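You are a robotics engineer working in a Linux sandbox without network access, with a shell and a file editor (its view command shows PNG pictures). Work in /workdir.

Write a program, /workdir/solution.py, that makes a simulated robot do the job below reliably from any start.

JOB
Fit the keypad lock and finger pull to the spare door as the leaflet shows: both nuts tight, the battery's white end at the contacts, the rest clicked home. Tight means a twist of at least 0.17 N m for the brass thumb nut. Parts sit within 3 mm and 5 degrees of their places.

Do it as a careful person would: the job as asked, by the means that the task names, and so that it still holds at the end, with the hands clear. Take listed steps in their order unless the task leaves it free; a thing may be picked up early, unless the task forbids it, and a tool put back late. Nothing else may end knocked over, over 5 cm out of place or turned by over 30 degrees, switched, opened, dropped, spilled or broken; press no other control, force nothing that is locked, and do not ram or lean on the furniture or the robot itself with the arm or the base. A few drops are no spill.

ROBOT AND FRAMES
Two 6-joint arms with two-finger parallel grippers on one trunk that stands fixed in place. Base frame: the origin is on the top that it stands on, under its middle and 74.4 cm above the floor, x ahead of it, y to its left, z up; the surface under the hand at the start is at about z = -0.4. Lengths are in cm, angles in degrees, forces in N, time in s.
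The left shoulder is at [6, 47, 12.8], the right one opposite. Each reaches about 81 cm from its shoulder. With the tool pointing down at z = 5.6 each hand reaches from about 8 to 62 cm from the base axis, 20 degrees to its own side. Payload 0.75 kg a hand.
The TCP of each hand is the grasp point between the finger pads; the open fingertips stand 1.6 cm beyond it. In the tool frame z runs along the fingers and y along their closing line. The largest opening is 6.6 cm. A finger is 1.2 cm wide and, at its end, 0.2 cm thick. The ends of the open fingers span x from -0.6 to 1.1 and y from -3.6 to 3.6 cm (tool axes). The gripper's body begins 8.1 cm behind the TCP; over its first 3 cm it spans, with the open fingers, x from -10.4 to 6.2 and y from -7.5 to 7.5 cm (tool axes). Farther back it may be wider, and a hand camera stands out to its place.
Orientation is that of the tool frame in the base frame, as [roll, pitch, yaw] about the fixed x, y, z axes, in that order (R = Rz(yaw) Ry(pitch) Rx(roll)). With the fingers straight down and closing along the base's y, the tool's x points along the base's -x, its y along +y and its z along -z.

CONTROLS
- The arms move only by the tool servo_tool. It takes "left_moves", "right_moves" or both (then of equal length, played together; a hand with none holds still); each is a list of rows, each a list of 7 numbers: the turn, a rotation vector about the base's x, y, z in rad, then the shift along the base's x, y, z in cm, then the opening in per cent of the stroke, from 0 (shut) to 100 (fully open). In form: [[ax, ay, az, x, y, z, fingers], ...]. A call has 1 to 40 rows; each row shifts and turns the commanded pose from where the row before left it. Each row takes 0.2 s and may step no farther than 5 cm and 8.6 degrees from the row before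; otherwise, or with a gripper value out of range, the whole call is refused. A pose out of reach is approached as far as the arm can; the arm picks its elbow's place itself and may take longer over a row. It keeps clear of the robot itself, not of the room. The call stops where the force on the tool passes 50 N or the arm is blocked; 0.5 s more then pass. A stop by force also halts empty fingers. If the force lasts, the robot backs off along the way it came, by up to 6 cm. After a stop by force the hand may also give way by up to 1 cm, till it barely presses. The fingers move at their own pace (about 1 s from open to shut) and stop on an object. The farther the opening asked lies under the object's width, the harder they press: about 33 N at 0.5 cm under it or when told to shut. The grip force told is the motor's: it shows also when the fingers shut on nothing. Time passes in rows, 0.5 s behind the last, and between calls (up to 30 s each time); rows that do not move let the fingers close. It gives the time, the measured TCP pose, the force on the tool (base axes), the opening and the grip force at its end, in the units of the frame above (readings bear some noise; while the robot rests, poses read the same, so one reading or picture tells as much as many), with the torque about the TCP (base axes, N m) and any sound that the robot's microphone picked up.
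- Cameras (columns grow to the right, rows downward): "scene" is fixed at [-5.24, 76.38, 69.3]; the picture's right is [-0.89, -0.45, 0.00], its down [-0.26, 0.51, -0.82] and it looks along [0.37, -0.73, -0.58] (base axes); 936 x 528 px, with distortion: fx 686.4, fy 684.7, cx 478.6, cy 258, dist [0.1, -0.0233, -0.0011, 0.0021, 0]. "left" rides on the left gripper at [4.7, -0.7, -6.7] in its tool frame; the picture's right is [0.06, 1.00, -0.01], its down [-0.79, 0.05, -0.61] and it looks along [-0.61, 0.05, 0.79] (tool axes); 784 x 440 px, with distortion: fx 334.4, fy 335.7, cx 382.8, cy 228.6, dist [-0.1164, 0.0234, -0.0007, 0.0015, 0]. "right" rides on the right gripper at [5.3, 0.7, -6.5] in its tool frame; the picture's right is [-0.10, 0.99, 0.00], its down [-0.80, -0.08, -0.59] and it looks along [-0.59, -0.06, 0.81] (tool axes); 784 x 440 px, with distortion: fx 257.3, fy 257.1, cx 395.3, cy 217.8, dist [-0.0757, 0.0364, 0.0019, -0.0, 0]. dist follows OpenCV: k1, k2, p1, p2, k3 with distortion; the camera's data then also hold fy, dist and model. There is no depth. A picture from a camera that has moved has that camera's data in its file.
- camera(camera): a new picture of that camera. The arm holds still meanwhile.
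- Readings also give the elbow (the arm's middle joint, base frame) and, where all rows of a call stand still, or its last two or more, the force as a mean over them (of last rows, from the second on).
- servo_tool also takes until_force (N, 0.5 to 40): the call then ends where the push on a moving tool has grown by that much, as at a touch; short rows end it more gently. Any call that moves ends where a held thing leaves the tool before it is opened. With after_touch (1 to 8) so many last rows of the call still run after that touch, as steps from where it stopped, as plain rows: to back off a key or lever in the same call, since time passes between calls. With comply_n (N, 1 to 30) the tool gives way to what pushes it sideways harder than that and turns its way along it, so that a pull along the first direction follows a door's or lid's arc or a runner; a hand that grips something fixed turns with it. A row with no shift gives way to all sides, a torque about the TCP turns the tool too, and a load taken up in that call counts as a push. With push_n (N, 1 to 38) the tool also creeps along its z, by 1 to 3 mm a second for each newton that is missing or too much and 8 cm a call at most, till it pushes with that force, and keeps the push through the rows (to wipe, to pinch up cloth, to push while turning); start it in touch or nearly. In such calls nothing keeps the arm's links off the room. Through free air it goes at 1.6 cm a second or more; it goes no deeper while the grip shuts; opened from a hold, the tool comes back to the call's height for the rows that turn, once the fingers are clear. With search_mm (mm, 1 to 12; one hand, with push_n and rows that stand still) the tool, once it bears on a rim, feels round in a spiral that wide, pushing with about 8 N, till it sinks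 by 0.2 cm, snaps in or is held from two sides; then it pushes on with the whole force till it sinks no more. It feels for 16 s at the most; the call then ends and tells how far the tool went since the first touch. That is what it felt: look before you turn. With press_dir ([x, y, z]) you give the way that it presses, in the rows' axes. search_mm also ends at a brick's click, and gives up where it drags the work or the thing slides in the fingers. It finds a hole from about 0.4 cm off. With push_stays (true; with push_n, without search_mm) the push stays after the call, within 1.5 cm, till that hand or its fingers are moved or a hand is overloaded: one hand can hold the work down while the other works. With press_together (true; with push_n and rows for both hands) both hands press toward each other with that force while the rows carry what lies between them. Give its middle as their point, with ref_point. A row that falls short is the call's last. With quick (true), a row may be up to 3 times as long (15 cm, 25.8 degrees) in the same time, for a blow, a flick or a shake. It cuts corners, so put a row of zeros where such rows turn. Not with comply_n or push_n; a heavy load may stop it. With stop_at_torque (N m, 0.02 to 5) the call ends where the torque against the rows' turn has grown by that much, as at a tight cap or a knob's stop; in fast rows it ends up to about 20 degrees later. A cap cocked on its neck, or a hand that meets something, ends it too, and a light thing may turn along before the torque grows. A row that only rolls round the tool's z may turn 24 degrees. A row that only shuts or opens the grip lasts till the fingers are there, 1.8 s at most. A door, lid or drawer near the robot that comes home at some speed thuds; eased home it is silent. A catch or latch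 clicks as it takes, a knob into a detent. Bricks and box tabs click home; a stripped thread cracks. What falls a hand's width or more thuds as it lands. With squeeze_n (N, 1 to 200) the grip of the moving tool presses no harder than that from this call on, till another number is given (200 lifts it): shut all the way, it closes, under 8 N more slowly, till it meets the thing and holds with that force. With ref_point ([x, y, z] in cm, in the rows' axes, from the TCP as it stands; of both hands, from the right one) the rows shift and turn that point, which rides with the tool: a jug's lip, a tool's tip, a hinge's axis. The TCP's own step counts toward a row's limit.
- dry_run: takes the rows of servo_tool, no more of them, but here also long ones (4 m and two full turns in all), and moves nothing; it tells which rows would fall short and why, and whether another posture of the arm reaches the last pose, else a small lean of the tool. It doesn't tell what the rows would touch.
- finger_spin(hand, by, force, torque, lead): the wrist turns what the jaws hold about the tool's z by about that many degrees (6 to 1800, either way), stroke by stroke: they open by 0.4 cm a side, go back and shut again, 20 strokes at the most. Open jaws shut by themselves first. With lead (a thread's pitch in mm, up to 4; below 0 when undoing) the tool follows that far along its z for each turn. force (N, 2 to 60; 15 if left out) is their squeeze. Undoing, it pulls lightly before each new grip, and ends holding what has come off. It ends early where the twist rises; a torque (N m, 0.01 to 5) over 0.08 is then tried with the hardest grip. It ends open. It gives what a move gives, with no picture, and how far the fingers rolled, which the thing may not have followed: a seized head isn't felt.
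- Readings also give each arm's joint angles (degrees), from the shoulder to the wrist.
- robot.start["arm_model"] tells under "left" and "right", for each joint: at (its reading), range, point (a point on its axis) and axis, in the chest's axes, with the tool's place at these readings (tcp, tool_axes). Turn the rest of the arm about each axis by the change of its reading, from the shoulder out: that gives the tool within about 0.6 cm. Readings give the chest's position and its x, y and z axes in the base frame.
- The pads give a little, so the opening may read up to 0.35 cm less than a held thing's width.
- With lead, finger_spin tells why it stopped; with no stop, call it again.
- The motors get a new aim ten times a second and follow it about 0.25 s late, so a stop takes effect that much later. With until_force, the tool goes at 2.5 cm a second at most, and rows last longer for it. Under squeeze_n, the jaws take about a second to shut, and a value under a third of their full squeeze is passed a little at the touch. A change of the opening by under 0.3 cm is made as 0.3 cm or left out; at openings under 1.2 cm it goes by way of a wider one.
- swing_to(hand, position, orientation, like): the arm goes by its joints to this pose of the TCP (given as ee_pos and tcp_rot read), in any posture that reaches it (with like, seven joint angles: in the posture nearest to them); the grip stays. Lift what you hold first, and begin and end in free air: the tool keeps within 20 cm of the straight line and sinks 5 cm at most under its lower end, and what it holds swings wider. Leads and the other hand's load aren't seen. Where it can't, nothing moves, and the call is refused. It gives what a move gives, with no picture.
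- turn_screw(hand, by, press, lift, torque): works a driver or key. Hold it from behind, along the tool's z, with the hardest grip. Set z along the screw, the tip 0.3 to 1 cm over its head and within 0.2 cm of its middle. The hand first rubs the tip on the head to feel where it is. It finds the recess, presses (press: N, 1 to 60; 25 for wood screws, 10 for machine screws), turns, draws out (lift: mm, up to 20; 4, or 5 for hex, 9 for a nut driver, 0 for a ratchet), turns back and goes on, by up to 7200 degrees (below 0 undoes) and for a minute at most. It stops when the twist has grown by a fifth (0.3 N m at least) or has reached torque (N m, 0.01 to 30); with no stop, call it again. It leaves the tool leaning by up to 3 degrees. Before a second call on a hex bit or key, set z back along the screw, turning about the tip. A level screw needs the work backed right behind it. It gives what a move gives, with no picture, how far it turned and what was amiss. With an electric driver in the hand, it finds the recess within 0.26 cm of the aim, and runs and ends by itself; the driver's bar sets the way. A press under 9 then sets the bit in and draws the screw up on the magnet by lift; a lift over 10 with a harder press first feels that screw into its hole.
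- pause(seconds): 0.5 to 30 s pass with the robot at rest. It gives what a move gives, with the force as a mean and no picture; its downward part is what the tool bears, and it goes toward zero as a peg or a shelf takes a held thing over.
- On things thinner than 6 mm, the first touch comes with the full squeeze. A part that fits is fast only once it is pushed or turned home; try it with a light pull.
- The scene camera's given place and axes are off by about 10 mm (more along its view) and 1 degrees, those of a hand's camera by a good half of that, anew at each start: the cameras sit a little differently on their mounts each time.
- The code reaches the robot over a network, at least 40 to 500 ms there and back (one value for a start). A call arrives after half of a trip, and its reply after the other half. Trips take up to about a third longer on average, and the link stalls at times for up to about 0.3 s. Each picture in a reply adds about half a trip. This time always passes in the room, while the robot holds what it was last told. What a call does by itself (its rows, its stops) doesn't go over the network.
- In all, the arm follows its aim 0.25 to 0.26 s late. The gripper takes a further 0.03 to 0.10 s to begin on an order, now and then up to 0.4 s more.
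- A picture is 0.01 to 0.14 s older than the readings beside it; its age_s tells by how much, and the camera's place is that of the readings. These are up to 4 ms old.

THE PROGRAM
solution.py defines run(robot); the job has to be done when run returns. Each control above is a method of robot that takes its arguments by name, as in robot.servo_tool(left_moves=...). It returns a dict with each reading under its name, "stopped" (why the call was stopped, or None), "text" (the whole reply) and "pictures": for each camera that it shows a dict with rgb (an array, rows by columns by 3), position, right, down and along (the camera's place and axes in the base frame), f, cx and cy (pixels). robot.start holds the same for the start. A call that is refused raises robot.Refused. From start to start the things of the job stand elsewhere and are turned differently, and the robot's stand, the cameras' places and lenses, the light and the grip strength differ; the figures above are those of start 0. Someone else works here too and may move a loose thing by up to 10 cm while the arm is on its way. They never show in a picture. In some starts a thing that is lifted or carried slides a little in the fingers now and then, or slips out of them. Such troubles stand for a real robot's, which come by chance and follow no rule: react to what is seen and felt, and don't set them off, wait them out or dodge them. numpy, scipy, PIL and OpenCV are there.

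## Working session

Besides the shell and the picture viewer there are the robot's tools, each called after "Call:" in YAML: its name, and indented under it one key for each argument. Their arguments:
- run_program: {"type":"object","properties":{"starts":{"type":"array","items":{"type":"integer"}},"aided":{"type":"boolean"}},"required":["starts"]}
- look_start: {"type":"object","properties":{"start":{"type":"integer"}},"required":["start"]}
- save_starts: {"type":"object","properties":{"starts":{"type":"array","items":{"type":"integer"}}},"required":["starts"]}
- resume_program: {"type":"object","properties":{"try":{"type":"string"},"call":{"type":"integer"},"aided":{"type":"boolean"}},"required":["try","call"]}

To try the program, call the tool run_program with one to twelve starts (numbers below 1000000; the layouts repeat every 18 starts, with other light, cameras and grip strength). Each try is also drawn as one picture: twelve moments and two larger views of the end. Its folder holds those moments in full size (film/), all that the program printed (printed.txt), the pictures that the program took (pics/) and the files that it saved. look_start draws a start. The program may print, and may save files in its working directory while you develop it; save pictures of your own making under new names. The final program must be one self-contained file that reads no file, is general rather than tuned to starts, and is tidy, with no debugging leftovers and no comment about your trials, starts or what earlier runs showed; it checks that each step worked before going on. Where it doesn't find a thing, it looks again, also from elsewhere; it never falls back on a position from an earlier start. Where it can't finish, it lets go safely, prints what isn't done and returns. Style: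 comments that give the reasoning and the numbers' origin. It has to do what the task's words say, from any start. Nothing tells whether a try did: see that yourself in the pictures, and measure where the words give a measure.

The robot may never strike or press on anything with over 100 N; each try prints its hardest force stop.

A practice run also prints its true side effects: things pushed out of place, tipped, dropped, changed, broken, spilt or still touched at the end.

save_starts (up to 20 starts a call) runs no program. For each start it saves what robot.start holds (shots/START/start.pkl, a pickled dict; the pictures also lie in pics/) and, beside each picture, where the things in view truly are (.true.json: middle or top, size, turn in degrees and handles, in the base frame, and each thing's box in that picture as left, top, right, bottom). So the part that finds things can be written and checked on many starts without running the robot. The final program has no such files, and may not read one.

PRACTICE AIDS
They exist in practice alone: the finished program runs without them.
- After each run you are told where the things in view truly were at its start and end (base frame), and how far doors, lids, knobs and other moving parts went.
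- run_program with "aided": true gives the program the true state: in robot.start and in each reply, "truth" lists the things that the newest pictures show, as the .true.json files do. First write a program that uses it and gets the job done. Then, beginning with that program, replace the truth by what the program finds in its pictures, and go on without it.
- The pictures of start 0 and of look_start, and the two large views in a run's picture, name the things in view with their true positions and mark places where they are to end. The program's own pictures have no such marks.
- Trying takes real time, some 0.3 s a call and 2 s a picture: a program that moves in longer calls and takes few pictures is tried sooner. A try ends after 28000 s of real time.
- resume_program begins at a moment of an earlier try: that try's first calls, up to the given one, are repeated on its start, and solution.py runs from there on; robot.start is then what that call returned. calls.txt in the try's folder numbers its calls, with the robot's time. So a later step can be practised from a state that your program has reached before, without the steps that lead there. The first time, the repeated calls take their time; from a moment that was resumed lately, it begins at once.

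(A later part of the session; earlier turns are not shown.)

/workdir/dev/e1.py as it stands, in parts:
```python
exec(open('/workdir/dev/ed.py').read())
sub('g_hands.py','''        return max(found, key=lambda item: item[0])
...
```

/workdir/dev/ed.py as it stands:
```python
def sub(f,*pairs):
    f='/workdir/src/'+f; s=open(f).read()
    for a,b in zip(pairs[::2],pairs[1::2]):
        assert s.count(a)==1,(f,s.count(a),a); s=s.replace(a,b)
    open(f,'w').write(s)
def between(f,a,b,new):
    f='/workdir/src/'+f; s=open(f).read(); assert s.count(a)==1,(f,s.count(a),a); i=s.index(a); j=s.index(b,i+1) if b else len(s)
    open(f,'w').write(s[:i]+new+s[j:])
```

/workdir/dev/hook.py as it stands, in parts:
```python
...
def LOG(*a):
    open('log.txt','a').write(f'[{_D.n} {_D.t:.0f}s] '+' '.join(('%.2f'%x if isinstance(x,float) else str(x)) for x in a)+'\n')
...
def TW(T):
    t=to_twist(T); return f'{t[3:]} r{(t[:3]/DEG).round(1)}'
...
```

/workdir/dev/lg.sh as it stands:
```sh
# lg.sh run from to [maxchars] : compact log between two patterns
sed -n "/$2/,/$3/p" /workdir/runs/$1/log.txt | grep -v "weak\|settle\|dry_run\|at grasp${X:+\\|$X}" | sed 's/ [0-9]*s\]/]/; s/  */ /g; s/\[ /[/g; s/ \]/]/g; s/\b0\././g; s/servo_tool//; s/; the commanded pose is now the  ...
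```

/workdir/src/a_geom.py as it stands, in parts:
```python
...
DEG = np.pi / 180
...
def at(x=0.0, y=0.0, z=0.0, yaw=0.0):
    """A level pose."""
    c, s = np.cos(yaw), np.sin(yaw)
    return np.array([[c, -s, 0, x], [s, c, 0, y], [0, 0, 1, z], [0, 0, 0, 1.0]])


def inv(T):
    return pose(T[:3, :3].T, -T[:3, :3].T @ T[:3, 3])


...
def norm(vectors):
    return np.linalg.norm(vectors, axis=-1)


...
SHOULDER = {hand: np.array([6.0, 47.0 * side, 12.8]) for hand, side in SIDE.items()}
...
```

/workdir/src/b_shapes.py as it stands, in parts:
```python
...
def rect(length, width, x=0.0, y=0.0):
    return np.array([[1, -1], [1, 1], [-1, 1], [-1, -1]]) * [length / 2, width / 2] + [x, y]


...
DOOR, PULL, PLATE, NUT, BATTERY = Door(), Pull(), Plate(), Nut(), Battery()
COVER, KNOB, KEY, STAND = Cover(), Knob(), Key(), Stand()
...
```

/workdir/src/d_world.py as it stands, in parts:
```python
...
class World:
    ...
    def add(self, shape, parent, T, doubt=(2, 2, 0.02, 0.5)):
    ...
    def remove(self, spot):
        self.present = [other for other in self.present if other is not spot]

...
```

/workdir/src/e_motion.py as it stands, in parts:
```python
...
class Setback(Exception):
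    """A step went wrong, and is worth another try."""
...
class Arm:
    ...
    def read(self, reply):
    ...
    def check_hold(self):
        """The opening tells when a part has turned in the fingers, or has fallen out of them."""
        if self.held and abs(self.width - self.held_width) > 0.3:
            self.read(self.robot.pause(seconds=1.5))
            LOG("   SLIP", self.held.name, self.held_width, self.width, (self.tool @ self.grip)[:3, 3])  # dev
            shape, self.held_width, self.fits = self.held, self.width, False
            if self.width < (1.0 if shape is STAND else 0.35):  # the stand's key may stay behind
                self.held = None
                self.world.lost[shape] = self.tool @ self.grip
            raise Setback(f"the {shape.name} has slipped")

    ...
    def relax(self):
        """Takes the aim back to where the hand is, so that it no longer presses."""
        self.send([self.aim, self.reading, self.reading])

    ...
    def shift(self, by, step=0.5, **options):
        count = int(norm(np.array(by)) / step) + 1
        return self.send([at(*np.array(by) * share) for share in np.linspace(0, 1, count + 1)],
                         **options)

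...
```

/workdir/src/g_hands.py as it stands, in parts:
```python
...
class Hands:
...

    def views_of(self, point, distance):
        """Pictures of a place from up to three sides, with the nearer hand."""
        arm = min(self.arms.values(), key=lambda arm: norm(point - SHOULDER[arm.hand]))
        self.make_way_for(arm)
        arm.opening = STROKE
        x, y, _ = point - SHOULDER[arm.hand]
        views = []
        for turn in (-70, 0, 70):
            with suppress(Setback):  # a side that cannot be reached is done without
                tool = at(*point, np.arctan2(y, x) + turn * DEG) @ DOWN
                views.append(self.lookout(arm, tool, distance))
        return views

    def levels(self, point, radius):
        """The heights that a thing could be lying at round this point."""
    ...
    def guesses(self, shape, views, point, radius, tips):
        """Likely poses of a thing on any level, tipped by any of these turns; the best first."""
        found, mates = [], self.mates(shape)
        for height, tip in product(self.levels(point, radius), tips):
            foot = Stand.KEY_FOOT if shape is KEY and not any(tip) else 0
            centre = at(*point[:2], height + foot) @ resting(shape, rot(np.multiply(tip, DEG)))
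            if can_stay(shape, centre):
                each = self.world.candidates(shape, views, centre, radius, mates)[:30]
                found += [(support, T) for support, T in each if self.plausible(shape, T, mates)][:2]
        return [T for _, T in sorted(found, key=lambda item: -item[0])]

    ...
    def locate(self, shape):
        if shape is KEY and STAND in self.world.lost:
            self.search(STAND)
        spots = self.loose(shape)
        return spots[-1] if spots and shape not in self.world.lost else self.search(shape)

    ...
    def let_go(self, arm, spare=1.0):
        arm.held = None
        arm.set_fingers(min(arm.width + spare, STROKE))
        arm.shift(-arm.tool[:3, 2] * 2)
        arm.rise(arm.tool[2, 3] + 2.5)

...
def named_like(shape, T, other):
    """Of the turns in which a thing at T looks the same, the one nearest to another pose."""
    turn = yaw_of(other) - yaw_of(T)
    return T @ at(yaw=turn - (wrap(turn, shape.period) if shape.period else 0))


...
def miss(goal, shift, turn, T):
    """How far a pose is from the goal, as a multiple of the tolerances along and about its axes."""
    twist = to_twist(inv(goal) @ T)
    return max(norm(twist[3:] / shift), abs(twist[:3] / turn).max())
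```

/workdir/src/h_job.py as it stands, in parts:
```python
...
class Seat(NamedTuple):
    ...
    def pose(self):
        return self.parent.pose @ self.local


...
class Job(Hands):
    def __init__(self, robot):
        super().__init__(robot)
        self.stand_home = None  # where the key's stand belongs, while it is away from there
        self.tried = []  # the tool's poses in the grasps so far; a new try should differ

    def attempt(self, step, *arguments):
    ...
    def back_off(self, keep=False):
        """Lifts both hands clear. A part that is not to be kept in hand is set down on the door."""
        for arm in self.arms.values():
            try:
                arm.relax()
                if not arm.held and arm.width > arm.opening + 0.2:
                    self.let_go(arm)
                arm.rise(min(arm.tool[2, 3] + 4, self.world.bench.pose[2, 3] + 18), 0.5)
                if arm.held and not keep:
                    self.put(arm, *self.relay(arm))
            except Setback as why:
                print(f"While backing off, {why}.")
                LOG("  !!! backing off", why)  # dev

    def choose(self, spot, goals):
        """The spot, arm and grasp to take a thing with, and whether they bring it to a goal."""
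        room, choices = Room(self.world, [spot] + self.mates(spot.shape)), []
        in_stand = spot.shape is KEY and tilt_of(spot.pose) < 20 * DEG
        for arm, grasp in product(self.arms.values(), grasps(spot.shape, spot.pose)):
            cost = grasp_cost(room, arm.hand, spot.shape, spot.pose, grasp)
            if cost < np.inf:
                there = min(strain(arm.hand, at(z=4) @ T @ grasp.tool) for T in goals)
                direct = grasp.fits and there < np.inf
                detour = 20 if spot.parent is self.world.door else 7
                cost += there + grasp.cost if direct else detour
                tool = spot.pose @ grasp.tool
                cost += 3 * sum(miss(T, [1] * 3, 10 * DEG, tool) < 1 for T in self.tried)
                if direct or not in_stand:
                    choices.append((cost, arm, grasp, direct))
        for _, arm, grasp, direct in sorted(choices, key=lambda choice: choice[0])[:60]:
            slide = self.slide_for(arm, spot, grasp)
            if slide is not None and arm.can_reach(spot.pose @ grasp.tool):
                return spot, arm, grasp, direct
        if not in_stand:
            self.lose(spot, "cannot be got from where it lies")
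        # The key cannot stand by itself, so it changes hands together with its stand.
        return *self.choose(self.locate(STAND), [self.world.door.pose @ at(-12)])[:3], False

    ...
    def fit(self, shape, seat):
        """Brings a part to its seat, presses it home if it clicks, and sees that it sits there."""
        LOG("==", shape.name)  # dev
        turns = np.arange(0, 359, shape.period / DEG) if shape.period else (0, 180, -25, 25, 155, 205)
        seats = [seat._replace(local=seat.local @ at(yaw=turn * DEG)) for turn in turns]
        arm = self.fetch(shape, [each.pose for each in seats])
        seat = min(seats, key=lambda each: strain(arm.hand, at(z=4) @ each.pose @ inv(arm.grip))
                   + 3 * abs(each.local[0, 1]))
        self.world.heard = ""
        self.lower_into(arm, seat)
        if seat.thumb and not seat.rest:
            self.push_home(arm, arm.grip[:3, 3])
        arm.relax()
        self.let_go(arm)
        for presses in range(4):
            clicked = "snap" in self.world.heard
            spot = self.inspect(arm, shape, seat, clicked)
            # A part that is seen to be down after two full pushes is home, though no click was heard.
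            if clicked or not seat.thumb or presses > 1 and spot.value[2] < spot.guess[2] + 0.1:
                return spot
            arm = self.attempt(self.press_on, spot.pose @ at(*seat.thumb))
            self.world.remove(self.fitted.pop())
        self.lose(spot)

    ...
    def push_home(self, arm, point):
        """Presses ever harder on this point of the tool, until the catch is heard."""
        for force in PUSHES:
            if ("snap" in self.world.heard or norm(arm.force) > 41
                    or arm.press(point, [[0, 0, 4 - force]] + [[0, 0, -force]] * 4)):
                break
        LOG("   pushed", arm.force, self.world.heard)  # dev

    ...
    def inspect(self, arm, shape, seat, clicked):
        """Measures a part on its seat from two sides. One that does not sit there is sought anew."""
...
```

```bash
cd /workdir && cp -r src dev/src_ctx8 && grep -n "period" src/b_shapes.py && python - <<'EOF'
exec(open('dev/ed.py').read())
sub('src/h_job.py',
'''        self.tried = []  # the tool's poses in the grasps so far; a new try should differ
''',
'''        self.tried = []  # the tool's poses in the grasps since a part was last left on its seat
''',
'''        LOG("==", shape.name)  # dev
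        turns =''',
'''        LOG("==", shape.name)  # dev
        if self.tried and shape in self.world.lost:  # its seat may have kept it from the fingers
            spot = self.locate(shape)
            lying = named_like(shape, spot.pose, seat.pose)
            LOG("   on seat?", TW(inv(seat.pose) @ lying))  # dev
            if miss(seat.pose @ at(z=seat.rest / 2), [0.4, 0.4, 0.7], 8 * DEG, lying) < 1:
                self.world.remove(spot)
                return self.secure(self.nearer_arm(lying[:3, 3]), shape, seat)
        turns =''',
'''        self.let_go(arm)
        for presses in range(4):
''',
'''        self.let_go(arm)
        return self.secure(arm, shape, seat)

    def secure(self, arm, shape, seat):
        """Checks a part that was left on its seat; if it has yet to click, a fingertip presses it."""
        self.tried = []
        for presses in range(4):
''',
'''                cost += 3 * sum(miss(T, [1] * 3, 10 * DEG, tool) < 1 for T in self.tried)
''',
'''                cost += 3 * sum(miss(T, [1] * 3, 10 * DEG, tool) < 1 for T in self.tried)  # vary it
''')
sub('src/g_hands.py',
'''    def views_of(self, point, distance):
        """Pictures of a place from up to three sides, with the nearer hand."""
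        arm = min(self.arms.values(), key=lambda arm: norm(point - SHOULDER[arm.hand]))
''',
'''    def nearer_arm(self, point):
        return min(self.arms.values(), key=lambda arm: norm(point - SHOULDER[arm.hand]))

    def views_of(self, point, distance):
        """Pictures of a place from up to three sides."""
        arm = self.nearer_arm(point)
''')
sub('src/e_motion.py',
'''(1.0 if shape is STAND else 0.35):  # the stand's key may stay behind''',
'''(3.0 if shape is STAND else 0.35):  # the stand's key may stay behind''')
EOF
python dev/build.py && awk 'length>105' src/*.py | grep -v "# dev" ; grep -n "^31[0-4]\|^30[0-9]" runs/035_start90/calls.txt | cut -c1-120 | head -16
```

```text
103:# robot on the leaflet. Of each: solids; face, the height of its most telling edges; period, the
109:    name, face, period, cell = "door", 0.0, 2 * np.pi, 0.5
131:    name, face, period, cell = "finger pull", 2.0, np.pi, 0.25
142:    name, face, period, cell = "lock plate", 1.3, 2 * np.pi, 0.2
159:    name, face, period, cell = "thumb nut", 1.3, 0.0, 0.15
170:    name, face, period, cell = "battery", 1.75, 2 * np.pi, 0.2
186:    name, face, period, cell = "keypad cover", 3.0, 2 * np.pi, 0.25
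201:    name, face, period, cell = "knob", 2.5, np.pi, 0.1
223:    name, face, period, cell = "key", 3.0, np.pi, 0.15
244:    name, face, period, cell = "key stand", 1.8, np.pi / 2, 0.2
276:    period = 2 * np.pi
300:300 577.0 s servo_tool
301:301 578.4 s pause
302:302 578.7 s camera
303:303 580.8 s servo_tool
304:304 582.0 s servo_tool
305:305 583.3 s servo_tool
306:306 584.5 s servo_tool
307:307 585.8 s servo_tool
308:308 587.1 s servo_tool
309:309 588.5 s pause
310:310 588.8 s camera
311:311 590.4 s servo_tool
312:312 592.4 s servo_tool
313:313 594.2 s servo_tool
314:314 596.6 s pauseTraceback (most recent call last):
  File "<stdin>", line 2, in <module>
  File "<string>", line 2, in sub
FileNotFoundError: [Errno 2] No such file or directory: '/workdir/src/src/h_job.py'
```

```bash
cd /workdir && python - <<'EOF'
exec(open('dev/ed.py').read())
sub('h_job.py',
'''        self.tried = []  # the tool's poses in the grasps so far; a new try should differ
''',
'''        self.tried = []  # the tool's poses in the grasps since a part was last left on its seat
''',
'''        LOG("==", shape.name)  # dev
        turns =''',
'''        LOG("==", shape.name)  # dev
        if self.tried and shape in self.world.lost:  # its seat may have pulled it from the fingers
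            spot = self.locate(shape)
            lying = named_like(shape, spot.pose, seat.pose)
            LOG("   on seat?", TW(inv(seat.pose) @ lying))  # dev
            if miss(seat.pose @ at(z=seat.rest / 2), [0.4, 0.4, 0.7], 8 * DEG, lying) < 1:
                self.world.remove(spot)
                return self.secure(self.nearer_arm(lying[:3, 3]), shape, seat)
        turns =''',
'''        self.let_go(arm)
        for presses in range(4):
''',
'''        self.let_go(arm)
        return self.secure(arm, shape, seat)

    def secure(self, arm, shape, seat):
        """Checks a part that was left on its seat; if it has yet to click, a fingertip presses it."""
        self.tried = []
        for presses in range(4):
''',
'''                cost += 3 * sum(miss(T, [1] * 3, 10 * DEG, tool) < 1 for T in self.tried)
''',
'''                cost += 3 * sum(miss(T, [1] * 3, 10 * DEG, tool) < 1 for T in self.tried)  # to vary it
''')
sub('g_hands.py',
'''    def views_of(self, point, distance):
        """Pictures of a place from up to three sides, with the nearer hand."""
        arm = min(self.arms.values(), key=lambda arm: norm(point - SHOULDER[arm.hand]))
''',
'''    def nearer_arm(self, point):
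        return min(self.arms.values(), key=lambda arm: norm(point - SHOULDER[arm.hand]))

    def views_of(self, point, distance):
        """Pictures of a place from up to three sides."""
        arm = self.nearer_arm(point)
''')
sub('e_motion.py',
'''(1.0 if shape is STAND else 0.35):  # the stand's key may stay behind''',
'''(3.0 if shape is STAND else 0.35):  # the stand's key may stay behind''')
EOF
cat > dev/stuck.py <<'EOF'
# practice only: the first time, a part is pulled at after it went onto its seat (or after it clicked)
_done=set(); _low=Job.lower_into; _push=Job.push_home
def _l(self,arm,seat):
    _low(self,arm,seat)
    if arm.held not in _done and arm.held is not PLATE:
        _done.add(arm.held); LOG('STUCK',arm.held.name)
        if seat.thumb and not seat.rest and int(abs(arm.q).sum()*1e4)%2: self.push_home(arm,arm.grip[:3,3])
        elif arm.held is not NUT: self.robot_open(arm)
        arm.relax(); arm.shift([0,0,2],0.3); arm.shift([0,0,2],0.3); raise Setback('not stuck')
def _o(self,arm): arm.robot.servo_tool(**{arm.hand+'_moves':[[0]*6+[min(100,(arm.width+.8)/6.6*100)]]*5+[[0]*5+[.5,min(100,(arm.width+.8)/6.6*100)]]*8})
Job.lower_into=_l; Job.robot_open=_o
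EOF
python dev/build.py dev/stuck.py && awk 'length>105' src/*.py | grep -v "# dev"
```

```text
(no output)
```

Call:
run_program:
  starts: [90,88,93]

```text
start 90: the program ran to its end; ended at 1064 s after 464 calls; force stops 0; side effects: none; picture: runs/036_start90/film.png
truly, at the start (base frame, cm): lock plate middle [16.9, 31.3, 1.8], turned -61.0 degrees; blue finger pull middle [64.1, -20.5, 0.6], turned -114.0 degrees; brass thumb nut middle [43.7, -30.6, 0.3], turned -1.0 degrees; brass thumb nut middle [33.1, 27.3, 0.3], turned -107.0 degrees; green block battery middle [33.2, -35.2, 0.5], turned -122.0 degrees; keypad cover middle [2.9, 12.4, 1.2], turned 103.0 degrees; silver lock knob middle [21.4, -27.4, 0.9], turned -69.0 degrees; red master key middle [45.3, -37.5, 2.3], turned -72.0 degrees; key stand middle [45.3, -37.5, 0.5], turned -67.0 degrees
truly, at the end (base frame, cm): lock plate middle [16.9, 31.3, 1.8], turned -61.0 degrees; blue finger pull middle [34.8, 1.2, 3.0], turned -76.0 degrees; brass thumb nut middle [43.7, -30.6, 0.3], turned -1.0 degrees; brass thumb nut middle [33.1, 27.3, 0.3], turned -107.0 degrees; green block battery middle [33.2, -35.2, 0.5], turned -122.0 degrees; keypad cover middle [2.9, 12.4, 1.2], turned 103.0 degrees; silver lock knob middle [21.4, -27.4, 0.9], turned -69.0 degrees; red master key middle [45.3, -37.5, 2.3], turned -72.0 degrees; key stand middle [45.3, -37.5, 0.5], turned -67.0 degrees; keypad lock leaflet middle [57.9, 32.9, 13.1], turned -78.0 degrees
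Trying again: the finger pull has slipped.
Trying again: the finger pull has slipped.
Trying again: the finger pull was missed by the fingers.
Trying again: the finger pull has slipped.
Stopping: the finger pull was not found.
Not done: finger pull, lock plate, near nut, far nut, battery, keypad cover, knob, key, key stand back in its place.

start 88: the program ran to its end; ended at 478 s after 200 calls; force stops 0; side effects: none; picture: runs/036_start88/film.png
truly, at the start (base frame, cm): lock plate middle [39.1, 8.9, 2.0], turned -90.0 degrees; blue finger pull middle [57.4, -24.6, 0.8], turned -56.0 degrees; brass thumb nut middle [22.4, -17.3, 0.5], turned 133.0 degrees; brass thumb nut middle [23.8, -24.5, 0.5], turned -62.0 degrees; green block battery middle [49.4, 32.7, 0.7], turned 123.0 degrees; keypad cover middle [34.2, 33.5, 1.4], turned 110.0 degrees; silver lock knob middle [22.6, -35.3, 1.1], turned -129.0 degrees; red master key middle [38.7, -32.0, 2.5], turned 125.0 degrees; key stand middle [38.7, -32.0, 0.7], turned -55.0 degrees; keypad lock leaflet middle [67.0, 25.3, 12.7], turned -90.0 degrees
truly, at the end (base frame, cm): lock plate middle [39.1, 8.9, 2.0], turned -90.0 degrees; blue finger pull middle [57.4, -24.6, 0.8], turned -56.0 degrees; brass thumb nut middle [22.4, -17.3, 0.5], turned 133.0 degrees; brass thumb nut middle [23.8, -24.5, 0.5], turned -62.0 degrees; green block battery middle [49.4, 32.7, 0.7], turned 123.0 degrees; keypad cover middle [34.2, 33.5, 1.4], turned 110.0 degrees; silver lock knob middle [22.6, -35.3, 1.1], turned -129.0 degrees; red master key middle [38.7, -32.0, 2.5], turned 125.0 degrees; key stand middle [38.7, -32.0, 0.7], turned -55.0 degrees
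Stopping: the lock plate was not found.
Not done: finger pull, lock plate, near nut, far nut, battery, keypad cover, knob, key, key stand back in its place.

start 93: the program ran to its end; ended at 1735 s after 739 calls; force stops 0; side effects: none; picture: runs/036_start93/film.png
truly, at the start (base frame, cm): lock plate middle [30.3, 18.4, 1.4], turned -112.0 degrees; blue finger pull middle [36.1, -23.2, 0.2], turned 36.0 degrees; brass thumb nut middle [38.4, 29.9, -0.1], turned 31.0 degrees; brass thumb nut middle [20.6, -29.5, -0.1], turned -79.0 degrees; green block battery middle [12.3, -27.8, 0.1], turned 99.0 degrees; keypad cover middle [20.9, 30.9, 0.7], turned -100.0 degrees; silver lock knob middle [27.4, -23.2, 0.4], turned 105.0 degrees; red master key middle [22.5, -39.5, 1.8], turned 85.0 degrees; keypad lock leaflet middle [61.6, 16.9, 12.2], turned -88.0 degrees; key stand middle [22.5, -39.5, 0.1], turned -95.0 degrees
truly, at the end (base frame, cm): lock plate middle [30.3, 18.4, 1.4], turned -112.0 degrees; blue finger pull middle [32.0, 4.5, 2.6], turned -90.0 degrees; brass thumb nut middle [38.4, 29.9, -0.1], turned 31.0 degrees; brass thumb nut middle [20.6, -29.5, -0.1], turned -79.0 degrees; green block battery middle [12.3, -27.8, 0.1], turned 99.0 degrees; keypad cover middle [20.9, 30.9, 0.7], turned -100.0 degrees; silver lock knob middle [27.4, -23.2, 0.4], turned 105.0 degrees; red master key middle [22.5, -39.5, 1.8], turned 85.0 degrees; key stand middle [22.5, -39.5, 0.1], turned -95.0 degrees; keypad lock leaflet middle [61.6, 16.9, 12.2], turned -88.0 degrees
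Trying again: the finger pull has slipped.
Trying again: the finger pull is not under the hand.
Trying again: the finger pull is not under the hand.
Trying again: the finger pull is no longer where it was.
Trying again: the finger pull is no longer where it was.
Stopping: the finger pull was not found.
Not done: finger pull, lock plate, near nut, far nut, battery, keypad cover, knob, key, key stand back in its place.
```

```bash
cd /workdir && X="grip\|hover" W=170 bash dev/lg.sh 036_start90 "== finger" zzz 3000; echo; X="grip\|hover" W=170 bash dev/lg.sh 036_start93 "== finger" zzz 2000; cat src/f_plan.py | sed -n 1,110p
```

```text
[63] == finger pull
[64] fetch finger pull right False [65.25 -20.5 -.38] [-.54 -1.24 2.5] r[-37.4 . 176.1]
[68] again finger pull [(166, .85), (166, .85), (166, .85), (107, .55)]
[82] shut .59 [-.27 .16 .04] r[-.5 -.6 -.2] [-12.63 -6.79 .11]
[97] put [.03 .1 .02] r[-. -.2 .5] .00 [2.5 9.7 12.3]
[102] fetch finger pull left True [21.74 -.13 3.39] [.15 . 2.68] r[. . .]
[107] again finger pull [(162, .97), (162, .97), (22, .14), (19, .12)]
[125] shut 3.08 [-.02 .09 .08] r[. -. .2] [-.22 .46 2.64]
[142] >  {} stopped in row 5 (left hand): the held thing left the tool
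[143] SLIP finger pull 3.08 .00 [34.75 -.13 7.07]
[143] !! the finger pull has slipped
[146] == finger pull
[159] search finger pull [34.75 -.13 3.38] [(79, 72), (62, 71), (54, 180), (52, 28), (47, 32), (46, 19)]
[159] found [33.84 -1.96 4.51] 
[159] on seat? [-2.58 -2.66 2.61] r[72.1 5.9 8.6]
[160] fetch finger pull right False [33.84 -1.96 4.51] [-.16 -1.78 1.61] r[-.2 -106. 145.2]
[164] again finger pull [(204, .99), (204, .99), (30, .14), (29, .14)]
[175] shut 1.79 [-.06 -.09 .02] r[.2 .3 -.1] [-.08 .01 2.42]
[180] >  {} stopped in row 4 (right hand): the held thing left the tool
[181] SLIP finger pull 1.79 .00 [33.76 -2.29 10.51]
[181] !! the finger pull has slipped
[184] == finger pull
[196] search finger pull [33.76 -2.29 3.48] [(76, 72), (75, 71), (48, 36), (39, 166), (39, 50), (38, 169)]
[196] found [34.87 -5.32 4.5] 
[196] on seat? [-2.39 -6.18 2.6] r[-70.8 12.7 -17.3]
[197] fetch finger pull right False [34.87 -5.32 4.5] [.15 -1.77 1.62] r[71.6 -.1 -.1]
[202] again finger pull [(196, .95), (196, .95), (39, .19), (31, .15)]
[210] shut .86 [.06 -.06 .25] r[.1 .5 .] [-.66 -.52 1.32]
[212] !! the finger pull was missed by the fingers
[215] == finger pull
[227] search finger pull [34.91 -5.32 3.43] [(99, 0), (98, 0), (80, 8), (80, 7), (70, 125), (69, 125)]
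[227] found [35.19 -2.8 3.42] 
[227] on seat? [-1.48 -3.81 1.55] r[-. . -20.7]
[228] fetch finger pull right True [35.19 -2.8 3.42] [.15 . 2.68] r[. . .]
[232] again finger pull [(155, .97), (155, .97), (24, .15), (24, .15)]
[244] shut 3.08 [. -.11 .13] r[.7 . -.] [.86 1.71 4.45]
[257] above [-.05 -.05] [-.09 -.03 2.04] r[.1 -.1 .1] [1.18 2.23 2.35]
[266] down [-.02 -. .59] r[.2 . .1] [-.79 -.65 9.52] 
[266] STUCK finger pull
[269] SLIP finger pull 3.08 .00 [35.76 .84 5.7]
[269] !! the finger pull has slipped
[273] == finger pull
[287] search finger pull [35.76 .84 3.43] [(42, 168)]
[312] search finger pull [35.51 1.34 5.33] [(53, 170)]
[324] search finger pull [53.76 3.09 -.41] [(33, 18), (28, 14), (27, 27), (24, 27), (19, 86), (19, 68)]
[369] search finger pull [34.68 2.14 3.4] []
[382] search finger pull [49.79 52.86 1.15] [(46, 162), (40, 17), (38, 17), (37, 36), (36, 77), (30, 21)]
[397] search finger pull [6.34 3.71 1.15] [(25, 170), (22, 157), (21, 17), (21, 11), (17, 86)]
[441] search finger pull [35.18 -.14 3.43] [(47, 108), (27, 15), (26, 15)]
[460] search finger pull [15.86 -41.43 1.19] [(28, 17), (27, 17), (25, 83), 
[64] == finger pull
[65] fetch finger pull right True [36.25 -23.5 -.74] [-.15 . 2.68] r[. . 180.]
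[69] again finger pull [(155, 1.0), (155, .98), (31, .18), (25, .18)]
[79] shut 3.07 [.08 -.06 -.02] r[.1 .1 -.1] [.98 .75 2.04]
[83] worked [.04 -2.37 .06] [2.8 6.7 4.7]
[83] slid 2.50 [-.18 -.15 .06] r[.3 -.3 -6.2] [2.8 6.7 4.7]
[87] >  {} right hand out of reach, approached as far as the arm can: row 25 (row 25: the arm is stretched; short by .6 cm and 2.0 degrees)
[94] above [.03 .06] [.13 .06 2.05] r[-.2 .2 .1] [.6 2.05 2.17]
[102] down [.03 -. .45] r[-.3 -.8 .2] [4.87 10.96 6.85] 
[102] STUCK finger pull
[105] SLIP finger pull 3.07 .00 [32.07 4.37 5.65]
[105] !! the finger pull has slipped
[107] >  {} right hand out of reach, approached as far as the arm can: row 1 (row 1: the arm is stretched; short by 1.7 cm and .0 degrees)
[109] == finger pull
[123] search finger pull [32.07 4.37 3.03] [(46, 165), (27, 24), (23, 19), (20, 20)]
[147] search finger pull [31.82 4.62 4.98] [(60, 169)]
[159] search finger pull [15.53 10.43 .82] [(40, 0), (31, 16), (30, 30), (23, 17), (17, 25), (16, 25)]
[203] search finger pull [31.25 5.07 3.08] [(45, 165), (35, 13), (24, 16), (22, 18)]
[215] search finger pull [52.5 32.17 -.74] [(43, 58), (37, 168), (36, 6), (34, 28), (33, 105), (33, 28)]
[228] search finger pull [7.34 -.71 .83] [(42, 69), (41, 50), (33, 0)]
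[271] search finger pull [31.5 3.75 3.01] [(46, 167), (29, 12), (24, 55)]
[284] search finger pull [34.18 -20.75 3.01] [(46, 169), (46, 47), (41, 167), (41, 45), (40, 44), (39, 80)]
[303] search finger pull [15.13 -41.18 .76] [(26, 102), (25, 102), (23, 56), (23, 7)]
[303] found [32.04 4.84 5.29] 
[303] on seat? [-.01 .3 3.84] r[169.1 -.2 -.7]
[304] fetch finger pull right False [32.04 4.84 5.29] [-.53 .32 .07] r[-159.2 -5.5 58.6]
[310] again finger pull [(105, .63), (101, .6), (105, .63), (90, .54)]
[315] !! the finger pull is not under the hand
[319] == finger pull
[320] fetch finger pull left False [31.34 4.86 5.26] [.65 .2# ------------------------------------------------------------------------------------------
# Planning: where there is room for the hand, and how a thing can be taken.
# ------------------------------------------------------------------------------------------

# The robot's own mast and the feet of its arms, in the base frame.
ROBOT_SOLIDS = [(disc(12.5, sides=12), -2, 6), (disc(9, sides=12), 6, 12), (disc(4.5, sides=12), 12, 90)]
ROBOT_SOLIDS += [solid for y in (47, -47) for solid in (
    (disc(20.5, 6, y, 8), -2, 1.5), (rect(20, 20.5, -4, y), -2, 1.5),
    (disc(14, 6, y, 12), 0, 18), (rect(16, 12, -8, y), 0, 9))]
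# The workplace: walls stand a little beyond its far and right ends, and a hand that goes behind
# the mast gets caught there.
NEAR_END, FAR_END, RIGHT_END = -3, 72, -61
# One finger's cross-sections (z, least x, greatest x, thickness), and the corners of the body.
FINGER_SECTIONS = np.array([[-8, -3.3, 2.5, 4.2], [-4, -2.2, 2.0, 3.3], [-2.4, -1.6, 1.65, 2.1],
                            [-0.9, -1.1, 1.35, 1.3], [TIP, -0.4, 0.95, 0.25]])
BODY_POINTS = np.array([[x, side * y, z] for side in (1, -1) for z in (-8.1, -11, -15)
                        for x, y in ((-10.4, 0), (-10.4, 3), (-7, 4), (-3.5, 5), (-3.5, 7.5), (0, 7.5),
                                     (3.5, 7.5), (5, 5), (6.5, 2.5), (6.5, 0))] + [[6.5, 0, -5]])


@lru_cache
def hand_points(opening):
    z = np.r_[np.arange(TIP, -3, -0.4), np.arange(-3.5, -8, -1)]
    low, high, thick = (np.interp(z, FINGER_SECTIONS[:, 0], column) for column in FINGER_SECTIONS.T[1:])
    fingers = [np.c_[x, side * (opening / 2 + y), z] for side in (1, -1)
               for x in (low, (low + high) / 2, high) for y in (thick, thick / 4)]
    return np.vstack(fingers + [BODY_POINTS])


class Room:
    """All that stands in the way, as convex bodies in the base frame."""

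    def __init__(self, world, ignore=()):
        groups = [(np.eye(4), ROBOT_SOLIDS), (world.bench.pose, [(rect(300, 300), -50, 0)])]
        groups += [(spot.pose, spot.shape.solids) for spot in world.present if spot not in ignore]
        planes, self.firsts, self.door = [], [], world.door
        for T, solids in groups:
            for polygon, low, high in solids:
                normals = walls(polygon)[1]
                sides = np.c_[normals, 0 * normals[:, 0], -(polygon * normals).sum(1)]
                self.firsts.append(len(planes))
                planes += list(np.vstack([sides, [0, 0, 1, -high], [0, 0, -1, low]]) @ inv(T))
        self.planes = np.array(planes)

    def gap(self, points):
        """No more than the least distance from the points to any body; below 0 inside one."""
        beyond = self.planes[:, :3] @ points.T + self.planes[:, 3:]
        return np.maximum.reduceat(beyond, self.firsts).min()

    def trespass(self, points):
        """How far the points reach toward the walls, or where the leaflet may lean behind the door."""
        x, y, z = place(inv(self.door.pose), points).T
        leaflet = np.minimum(x - 20 - 0.55 * z, 33 - abs(y - 15)).max()
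        return max(0, leaflet, points[:, 0].max() - FAR_END, RIGHT_END - points[:, 1].min())


class Grasp(NamedTuple):
    tool: np.ndarray  # the tool's pose in the thing's frame
    width: float  # the thing's width there
    opening: float  # of the fingers as they come down
    fits: bool  # whether the thing can be fitted in this grasp, or only moved
    cost: float


# Where a thing may be held: x, y, its width there, the fingertips' height, the tool's turns, and
# a cost. From MOVE_ONLY on, the hold will not do to fit the thing. At a width of nought the shut
# fingertips bear on its top, or in a hole, and drag it.
ACROSS, ALONG, SQUARE, ROUND = (0, 180), (90, 270), (0, 90, 180, 270), tuple(range(0, 360, 15))
MOVE_ONLY = 3
FALLEN = 50 * DEG  # from this tilt on, these holds cannot be had
HOLDS = {
    PULL: [(0, 0, 3.2, 1.1, ACROSS, 0)] + [(0, y, 0.68, 1.0, ACROSS, 3) for y in (-1.24, 1.24)]
          + [(x, 0, 3.2, 0.9, ACROSS, 3 + abs(x) / 2) for x in (-2, 2, -4, 4)]
          + [(x, 0, 0, 1.0, ROUND[::2], 16) for x in (-3.2, 3.2)],
    PLATE: [(Plate.SPINDLE_X, 0, 0.69, 2.4, turns, cost) for turns, cost in ((ALONG, 0), (ACROSS, 1))]
           + [(x, 0, 5.6, 0.1, ACROSS, 4 + abs(x) / 2) for x in (0, -4, 4, -7, 7)],
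    NUT: [(0, 0, 2.5, 0.45, ROUND, 0), (0, 0, 2.5, 0.9, ROUND, 4), (0, 0, 0, 0.95, ROUND[::3], 13)],
    BATTERY: [(-0.2, 0, 2.6, 0.7, ACROSS, 0), (-0.2, 0, 4.6, 0.4, ALONG, 4)]
             + [(x, 0, 2.6, 0.4, ACROSS, 3 + abs(x)) for x in (-1.1, 0.7, -1.8, 1.5)]
             + [(x, 0, 0, 1.3, ROUND[::3], 18 + abs(x)) for x in (-0.2, -1.6, 1.3)],
    COVER: [(0, 0, 5.6, 1.2, ACROSS, 0), (Plate.SPINDLE_X, 0, 0, 2.3, ROUND[::3], 13)]
           + [(x, 0, 5.6, 1.2, ACROSS, 5 + abs(x) / 3) for x in (-3, 3, -7, 7)],
    KNOB: [(0, 0, 3.2, 0.9, ROUND[1::2], 0), (0, 0, 3.2, 1.7, ROUND[1::2], 4),
           (0, 0, 0, 2.05, ROUND[::3], 25)],
    KEY: [(0, 0, 2.4, 2.1, ALONG, 0)],
    STAND: [(0, 0, 4.4, 0.4, SQUARE, 0)],
}
PAD_X, TIP_X = 0.15, 0.35  # the middles of the pads and of their tips lie a little off the tool's axis


def holding(x, y, tips, turn, lean):
    """The tool's pose for a hold. It leans about a point 0.6 cm up the pads."""
    tilt = pose(rot([0, -lean * DEG, 0]), 0) @ DOWN @ at(-PAD_X, 0, 0.6 - TIP)
    lowest = place(tilt, [[-0.15, 0, TIP], [0.9, 0, TIP]])[:, 2].min()
    return at(x, y, tips - lowest, turn * DEG) @ tilt


@lru_cache
def upright_grasps(shape):
    """Leaning the tool lengthens its reach and clears edges; a narrow opening gets into corners."""
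    most = 12 if shape is KEY else 24  # the lean with which a part can still be pressed home
    return [Grasp(holding(x, y, tips, turn, lean) @ at(0 if width else PAD_X - TIP_X), width,
                  min(width + spare, STROKE) if width else 0,
                  cost < MOVE_ONLY and abs(lean) <= most, cost + abs(lean) / 5 + narrow**2)
            for x, y, width, tips, turns, cost in HOLDS[shape] for turn in turns
            for lean in (0, 12, -12, 24, -24, 36) for narrow, spare in enumerate((1.6, 0.9, 0.5))
            if width or narrow == 0 <= lean]


def grasps(shape, T):
```

```bash
cd /workdir && sed -n 100,160p src/b_shapes.py; grep -n "def sight" -A22 src/d_world.py; grep -n "def candidates" -A40 src/d_world.py
```

```text
# The sizes below are the kit's, measured from many close pictures. A part's frame has its origin
# in the middle of its underside and x along its length, toward the end that goes away from the
# robot on the leaflet. Of each: solids; face, the height of its most telling edges; period, the
# turn after which it looks the same; cell, the grain in cm at which it is sought.


class Door:
    """The origin is the middle of the slot, on the top face; the lock goes on the +y side."""
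    name, face, period, cell = "door", 0.0, 2 * np.pi, 0.5
    HEIGHT, THICK, LOCK_Y, STUD_X, STUD_TOP = 3.8, 1.8, 7.5, 6.6, 2.2
    leaf, slot, label = rect(36, 37, 0, -5.02), rect(9.36, 2.36), rect(5.24, 7.44, 10, -11.5)
    clamps = [(rect(2.4, 3.78, x, 14.61), 0, 0.3) for x in (-13, 13)]
    blocks = [(rect(2.4, 2.9, x, 15.05), -3.8, 0) for x in (-13, 13)]
    battens = [(rect(3.6, 45, x, -5), -3.8, -1.8) for x in (-13, 13)]
    hinges = [(rect(5, 0.6, x, -23.85), -1.3, -0.3) for x in (-12, 12)]
    studs = [(rect(0.5, 0.5, x, 7.5), 0, 2.2) for x in (-STUD_X, STUD_X)]
    solids = [(leaf, -THICK, 0)] + clamps + blocks + battens + hinges + studs

    def __init__(self, near_sides=True):
        self.near_sides = near_sides

    def edges(self, eye):
        rows = [rim(self.slot, 0, DARK, 0.4), rim(self.label, 0, LIGHT, 0.5),
                rim(self.leaf, -0.06, ANY, 1.2, self.near_sides | ~facing(self.leaf, eye))]
        rows += [rim(top, high, DARK, 0.5, ~facing(top, eye)) for top, _, high in self.clamps]
        rows = np.vstack(rows)
        return rows[~hidden(rows[:, :3], eye, self.clamps + self.blocks)]


class Pull:
    name, face, period, cell = "finger pull", 2.0, np.pi, 0.25
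    flange, body = (rect(10.16, 3.15), 1.55, 1.97), (rect(9.3, 2.2), 0, 1.55)
    solids = [flange, body]

    def edges(self, eye):
        rows = np.vstack([silhouette(*self.flange, eye, BLUE), silhouette(*self.body, eye, BLUE),
                          rim(rect(8.62, 1.78), 2.0, DARK)])
        return rows[~hidden(rows[:, :3], eye, self.solids)]


class Plate:
    name, face, period, cell = "lock plate", 1.3, 2 * np.pi, 0.2
    TOP, FRAME_X, SPINDLE_X = 1.0, 1.81, -3.41
    body, frame = (rect(16.8, 5.04), 0, TOP), (rect(5.55, 3.34, FRAME_X), TOP, 1.59)
    contacts = (rect(0.3, 2.1, 4.42), TOP, 2.4)
    spindle = (rect(0.68, 0.68, SPINDLE_X), TOP, 4.38)
    solids = [(rect(17.4, 5.6), 0, 0.3), body, frame, contacts, spindle]

    def edges(self, eye):
        rows = np.vstack([silhouette(*self.frame, eye, DARK), silhouette(*self.spindle, eye, BRASS),
                          floor_seen(rect(4.98, 2.77, self.FRAME_X), *self.frame[1:], eye, LIGHT),
                          rim(self.body[0], self.TOP, ANY, 0.7)]
                         + [rim(disc(0.75, side * Door.STUD_X, 0, 12), self.TOP, DARK)
                            for side in (-1, 1)])
        return rows[~hidden(rows[:, :3], eye, [self.body, self.contacts, self.spindle])]


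class Nut:
    name, face, period, cell = "thumb nut", 1.3, 0.0, 0.15
    solids = [(disc(2.5), 0, 1.4)]
155:    def sight(self, view, spot, reaches=NEAR_REACHES):
156-        """Fits a spot's shape in a view, with as much freedom as there is doubt about it."""
157-        slopes = self.slopes(view.hand, self.frames(view.hand, view.joints), spot)
158-        doubt = np.sqrt(np.diag(slopes @ self.covariance @ slopes.T)) + 5 * VIEW_DOUBT
159-        return self.fit([view], spot.shape, spot.pose, doubt, reaches, spot)
160-
161-    def agreement(self, views, shape, T, doubt):
162-        """The share of a shape's edges that agree at about this pose, in the best three views."""
163-        views = [view for view in views
164-                 if view.shows(view.project(place(inv(self.camera(view)), T[:3, 3])))]
165-        fits = sorted((self.fit([view], shape, T, doubt) for view in views), key=lambda fit: -fit.merit)
166-        least = 12 + 3 * radius_of(shape)  # more than one straight side could give
167-        return np.mean([fit.share for fit in fits[:3] if fit.count > least] or [0])
168-
169-    def record(self, view, spot, fit):
170-        self.sightings.append((view.hand, view.joints, spot, fit))
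171-
172-    def seek(self, view, shape, centre, radius, spread=np.pi, ignore=()):
173-        """Likely poses of a shape, looking past the fingers and the things already known."""
174-        camera, mask = self.camera(view), view.clear.copy()
175-        for spot in self.present:
176-            for polygon, low, high in spot.shape.solids:
177-                if spot not in ignore and spot.pose[2, 3] + high > centre[2, 3] + 0.5:
209:    def candidates(self, shape, views, centre, radius, ignore=()):
210-        """(support, pose) where the views agree on a shape that lies as at centre; the best first."""
211-        if tilt_of(centre) > DEG:
212-            tipped = Tipped(shape, centre[:3, :3])
213-            found = self.candidates(tipped, views, centre @ inv(tipped.inner), radius, ignore)
214-            return [(support, T @ tipped.inner) for support, T in found]
215-        found = [self.seek(view, shape, centre, radius, ignore=ignore)[:40] for view in views]
216-        found = [each for each in found if each]
217-        if not found:
218-            return []
219-        poses = [T for each in found for _, T in each]
220-        places = np.array([[*T[:2, 3], yaw_of(T)] for T in poses])
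221-        support = np.array([0.01 * score for each in found for score, _ in each])
222-        for each in found:
223-            apart = places[:, None] - [[*T[:2, 3], yaw_of(T)] for _, T in each]
224-            turn = wrap(apart[..., 2], shape.period) if shape.period else 0
225-            alike = np.exp(-(norm(apart[..., :2]) / 1.2)**2 - (turn / 0.6)**2)
226-            support += (alike * [max(score - 0.25, 0)**2 for score, _ in each]).max(1)
227-        out = []
228-        for i in np.argsort(-support):
229-            if all(norm(places[i, :2] - T[:2, 3]) > 1.2 for _, T in out):
230-                out.append((np.sqrt(support[i]), poses[i]))
231-        return out
232-
233-
```

```bash
cd /workdir && grep -n "Door.solids\|\.solids" src/*.py | cut -c1-140; python - <<'EOF'
exec(open('dev/ed.py').read())
between('h_job.py', '''        if self.tried and shape in self.world.lost:''', '''        turns =''',
'''        last = self.world.lost.get(shape)
        if self.tried and last is not None and norm((last - seat.pose)[:2, 3]) < 5:
            # The part may have dropped into its seat, or the seat has pulled it from the fingers.
            del self.world.lost[shape]
            with suppress(Setback):
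                return self.secure(self.nearer_arm(last[:3, 3]), shape, seat)
''')
EOF
cat dev/ed.py; grep -n "def fit" -A32 src/h_job.py; grep -h "seated" runs/03[0-5]*/log.txt | awk '{for(i=1;i<=NF;i++) if($i ~ /^[01]\.[0-9][0-9]$/){n=""; for(j=4;j<i;j++) n=n $j; print n,$i; break}}' | sort | awk '{a[$1]=a[$1] " " $2} END{for(k in a) print k, substr(a[k],1,70)}'
```

```text
src/b_shapes.py:138:        return rows[~hidden(rows[:, :3], eye, self.solids)]
src/b_shapes.py:249:        return silhouette(*self.solids[0], eye, BRASS)
src/b_shapes.py:254:    return np.vstack([rim(polygon, z, ANY, 0.7)[:, :3] for polygon, low, high in shape.solids
src/b_shapes.py:257:                        for polygon, low, high in shape.solids if len(polygon) == 4])
src/b_shapes.py:261:    return max(norm(polygon).max() for polygon, _, _ in shape.solids)
src/b_shapes.py:281:        self.solids = [(rect(*size[:2]), 0, size[2])]
src/d_world.py:145:                rows = rows[~hidden(place(shift, rows[:, :3]), place(shift, eye), other.solids, margin)]
src/d_world.py:176:            for polygon, low, high in spot.shape.solids:
src/f_plan.py:35:        groups += [(spot.pose, spot.shape.solids) for spot in world.present if spot not in ignore]
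def sub(f,*pairs):
    f='/workdir/src/'+f; s=open(f).read()
    for a,b in zip(pairs[::2],pairs[1::2]):
        assert s.count(a)==1,(f,s.count(a),a); s=s.replace(a,b)
    open(f,'w').write(s)
def between(f,a,b,new):
    f='/workdir/src/'+f; s=open(f).read(); assert s.count(a)==1,(f,s.count(a),a); i=s.index(a); j=s.index(b,i+1) if b else len(s)
    open(f,'w').write(s[:i]+new+s[j:])
175:    def fit(self, shape, seat):
176-        """Brings a part to its seat, presses it home if it clicks, and sees that it sits there."""
177-        LOG("==", shape.name)  # dev
178-        last = self.world.lost.get(shape)
179-        if self.tried and last is not None and norm((last - seat.pose)[:2, 3]) < 5:
180-            # The part may have dropped into its seat, or the seat has pulled it from the fingers.
181-            del self.world.lost[shape]
182-            with suppress(Setback):
183-                return self.secure(self.nearer_arm(last[:3, 3]), shape, seat)
184-        turns = np.arange(0, 359, shape.period / DEG) if shape.period else (0, 180, -25, 25, 155, 205)
185-        seats = [seat._replace(local=seat.local @ at(yaw=turn * DEG)) for turn in turns]
186-        arm = self.fetch(shape, [each.pose for each in seats])
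187-        seat = min(seats, key=lambda each: strain(arm.hand, at(z=4) @ each.pose @ inv(arm.grip))
188-                   + 3 * abs(each.local[0, 1]))
189-        self.world.heard = ""
190-        self.lower_into(arm, seat)
191-        if seat.thumb and not seat.rest:
192-            self.push_home(arm, arm.grip[:3, 3])
193-        arm.relax()
194-        self.let_go(arm)
195-        return self.secure(arm, shape, seat)
196-
197-    def secure(self, arm, shape, seat):
198-        """Checks a part that was left on its seat; if it has yet to click, a fingertip presses it."""
199-        self.tried = []
200-        for presses in range(4):
201-            clicked = "snap" in self.world.heard
202-            spot = self.inspect(arm, shape, seat, clicked)
203-            # A part that is seen to be down after two full pushes is home, though no click was heard.
204-            if clicked or not seat.thumb or presses > 1 and spot.value[2] < spot.guess[2] + 0.1:
205-                return spot
206-            arm = self.attempt(self.press_on, spot.pose @ at(*seat.thumb))
207-            self.world.remove(self.fitted.pop())
battery  0.67 0.70 0.71 0.75 0.75 0.76 0.80 0.86 0.89 0.89 0.89 0.90 0.90 0.91
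keypadcover  0.96 0.96 0.97 0.97 0.98 0.98 0.98 0.98 0.98 0.98 0.99 0.99 0.99 0.99
key  1.00 1.00 1.00 1.00 1.00 1.00 1.00 1.00 1.00 1.00 1.00 1.00 1.00 1.00
fingerpull  1.00 1.00 1.00 1.00 1.00 1.00 1.00 1.00 1.00 1.00 1.00 1.00 1.00 1.00
lockplate  0.87 0.90 0.91 0.93 0.93 0.93 0.93 0.94 0.94 0.94 0.95 0.96 0.97 0.97
thumbnut  0.87 0.87 0.88 0.90 0.90 0.90 0.90 0.91 0.91 0.91 0.91 0.93 0.93 0.93
knob  0.97 0.98 0.98 0.98 0.98 0.98 0.98 0.98 0.98 0.98 0.98 0.98 0.98 0.98
```

```bash
cd /workdir && sed -n 135,153p src/d_world.py; sed -n 172,186p src/d_world.py; grep -n "def hidden" -A22 src/b_shapes.py; grep -n "radius_of\|shape_points" src/d_world.py src/c_vision.py | cut -c1-150; grep -n "^def rect" -A4 src/b_shapes.py
```

```text
        """Fits a shape that is expected at T, leaving out the edges that other things hide."""
        def edges(view, eye):
            others = [(spot.shape, spot.pose) for spot in self.present if spot is not own]
            others += [(held, self.tool(view.hand, view.joints) @ grip)
                       for held, grip in view.holding if held is not own]
            rows = shape.edges(eye)
            for other, where in others:
                shift = inv(where) @ T
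                # What a thing stands on or in touches its edges and must not count as hiding them.
                margin = -0.1 if other is DOOR or shift[2, 3] > 0.25 else 0.12
                rows = rows[~hidden(place(shift, rows[:, :3]), place(shift, eye), other.solids, margin)]
            return rows

        camera = self.camera(views[0])
        shots = [(view, inv(self.camera(view)) @ camera, partial(edges, view)) for view in views]
        turns = [1, 1, 1 if shape.period else 1e-4, 1, 1, 1]
        fit = Fit(shots, inv(camera) @ T, np.multiply(doubt, turns), reaches)
        fit.root = fit.root * turns
        return fit
    def seek(self, view, shape, centre, radius, spread=np.pi, ignore=()):
        """Likely poses of a shape, looking past the fingers and the things already known."""
        camera, mask = self.camera(view), view.clear.copy()
        for spot in self.present:
            for polygon, low, high in spot.shape.solids:
                if spot not in ignore and spot.pose[2, 3] + high > centre[2, 3] + 0.5:
                    heights = (high,) if spot is self.door else (low, high)
                    corners = [[*xy, z] for xy in polygon[::1 + len(polygon) // 9] for z in heights]
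                    view.blot(mask, place(inv(camera) @ spot.pose, corners))
        return seek(view, mask, camera, shape, centre, radius, spread)

    def find_door(self, views):
        """Finds the door, and by it the arms' errors. True if both hands have seen it well."""
        ahead = self.bench.pose @ at(34, 0, Door.HEIGHT)  # where both arms can work
        best, doubt = {}, [4 * DEG] * 3 + [2] * 3
86:def hidden(points, eye, solids, margin=-0.03):
87-    """Which points lie behind one of the prisms (polygon, low, high), grown by the margin."""
88-    out = np.zeros(len(points), bool)
89-    for polygon, low, high in solids:
90-        normals = walls(polygon)[1]
91-        faces = np.vstack([np.c_[normals, np.zeros(len(normals))], UP, -UP])
92-        room = np.r_[(polygon * normals).sum(1), high, -low] + margin - faces @ eye
93-        rate = (points - eye) @ faces.T + 1e-12
94-        crossing = room / rate
95-        enter = np.where(rate < 0, crossing, 0).max(1)
96-        leave = np.where(rate > 0, crossing, 1).min(1)
97-        out |= np.maximum(enter, 0) < np.minimum(leave, 1)
98-    return out
99-
100-
101-# The sizes below are the kit's, measured from many close pictures. A part's frame has its origin
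102-# in the middle of its underside and x along its length, toward the end that goes away from the
103-# robot on the leaflet. Of each: solids; face, the height of its most telling edges; period, the
104-# turn after which it looks the same; cell, the grain in cm at which it is sought.
105-
106-
107-class Door:
108-    """The origin is the middle of the slot, on the top face; the lock goes on the +y side."""
src/d_world.py:166:        least = 12 + 3 * radius_of(shape)  # more than one straight side could give
src/c_vision.py:203:    size = radius_of(shape)
13:def rect(length, width, x=0.0, y=0.0):
14-    return np.array([[1, -1], [1, 1], [-1, 1], [-1, -1]]) * [length / 2, width / 2] + [x, y]
15-
16-
17-def disc(diameter, x=0.0, y=0.0, sides=24):
```

```bash
cd /workdir && python - <<'EOF'
exec(open('dev/ed.py').read())
sub('b_shapes.py',
'''    solids = [(leaf, -THICK, 0)] + clamps + blocks + battens + hinges + studs
''',
'''    # The leaf in four convex pieces round the slot.
    pieces = [(rect(*size), -1.8, 0) for size in ((36, 12.3, 0, 7.33), (36, 22.34, 0, -12.35),
                                                  (13.32, 37, 11.34, -5.02), (13.32, 37, -11.34, -5.02))]
    solids = pieces + clamps + blocks + battens + hinges + studs
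''')
sub('g_hands.py',
'''        for height, tip in product(self.levels(point, radius), tips):
''',
'''        in_slot = [self.world.door.pose[2, 3] - 1] * (shape is PULL and radius < 10)
        for height, tip in product(self.levels(point, radius) + in_slot, tips):
''')
sub('h_job.py',
'''spot.guess[2] + 0.1:
                return spot
''',
'''spot.guess[2] + 0.1:
                self.world.heard = ""
                return spot
''')
EOF
grep -n "THICK" src/*.py | cut -c1-140
cat >> dev/stuck.py <<'EOF'
_fit=Job.fit; _probed=set()
def _f(self,shape,seat):
    if shape not in _probed:
        _probed.add(shape); LOG('PROBE'); self.inspect(self.nearer_arm(seat.pose[:3,3]),shape,seat,True); self.world.remove(self.fitted.pop())
    return _fit(self,shape,seat)
Job.fit=_f
EOF
python dev/build.py dev/stuck.py && awk 'length>105' src/*.py | grep -v "# dev"
```

```text
src/b_shapes.py:110:    HEIGHT, THICK, LOCK_Y, STUD_X, STUD_TOP = 3.8, 1.8, 7.5, 6.6, 2.2
```

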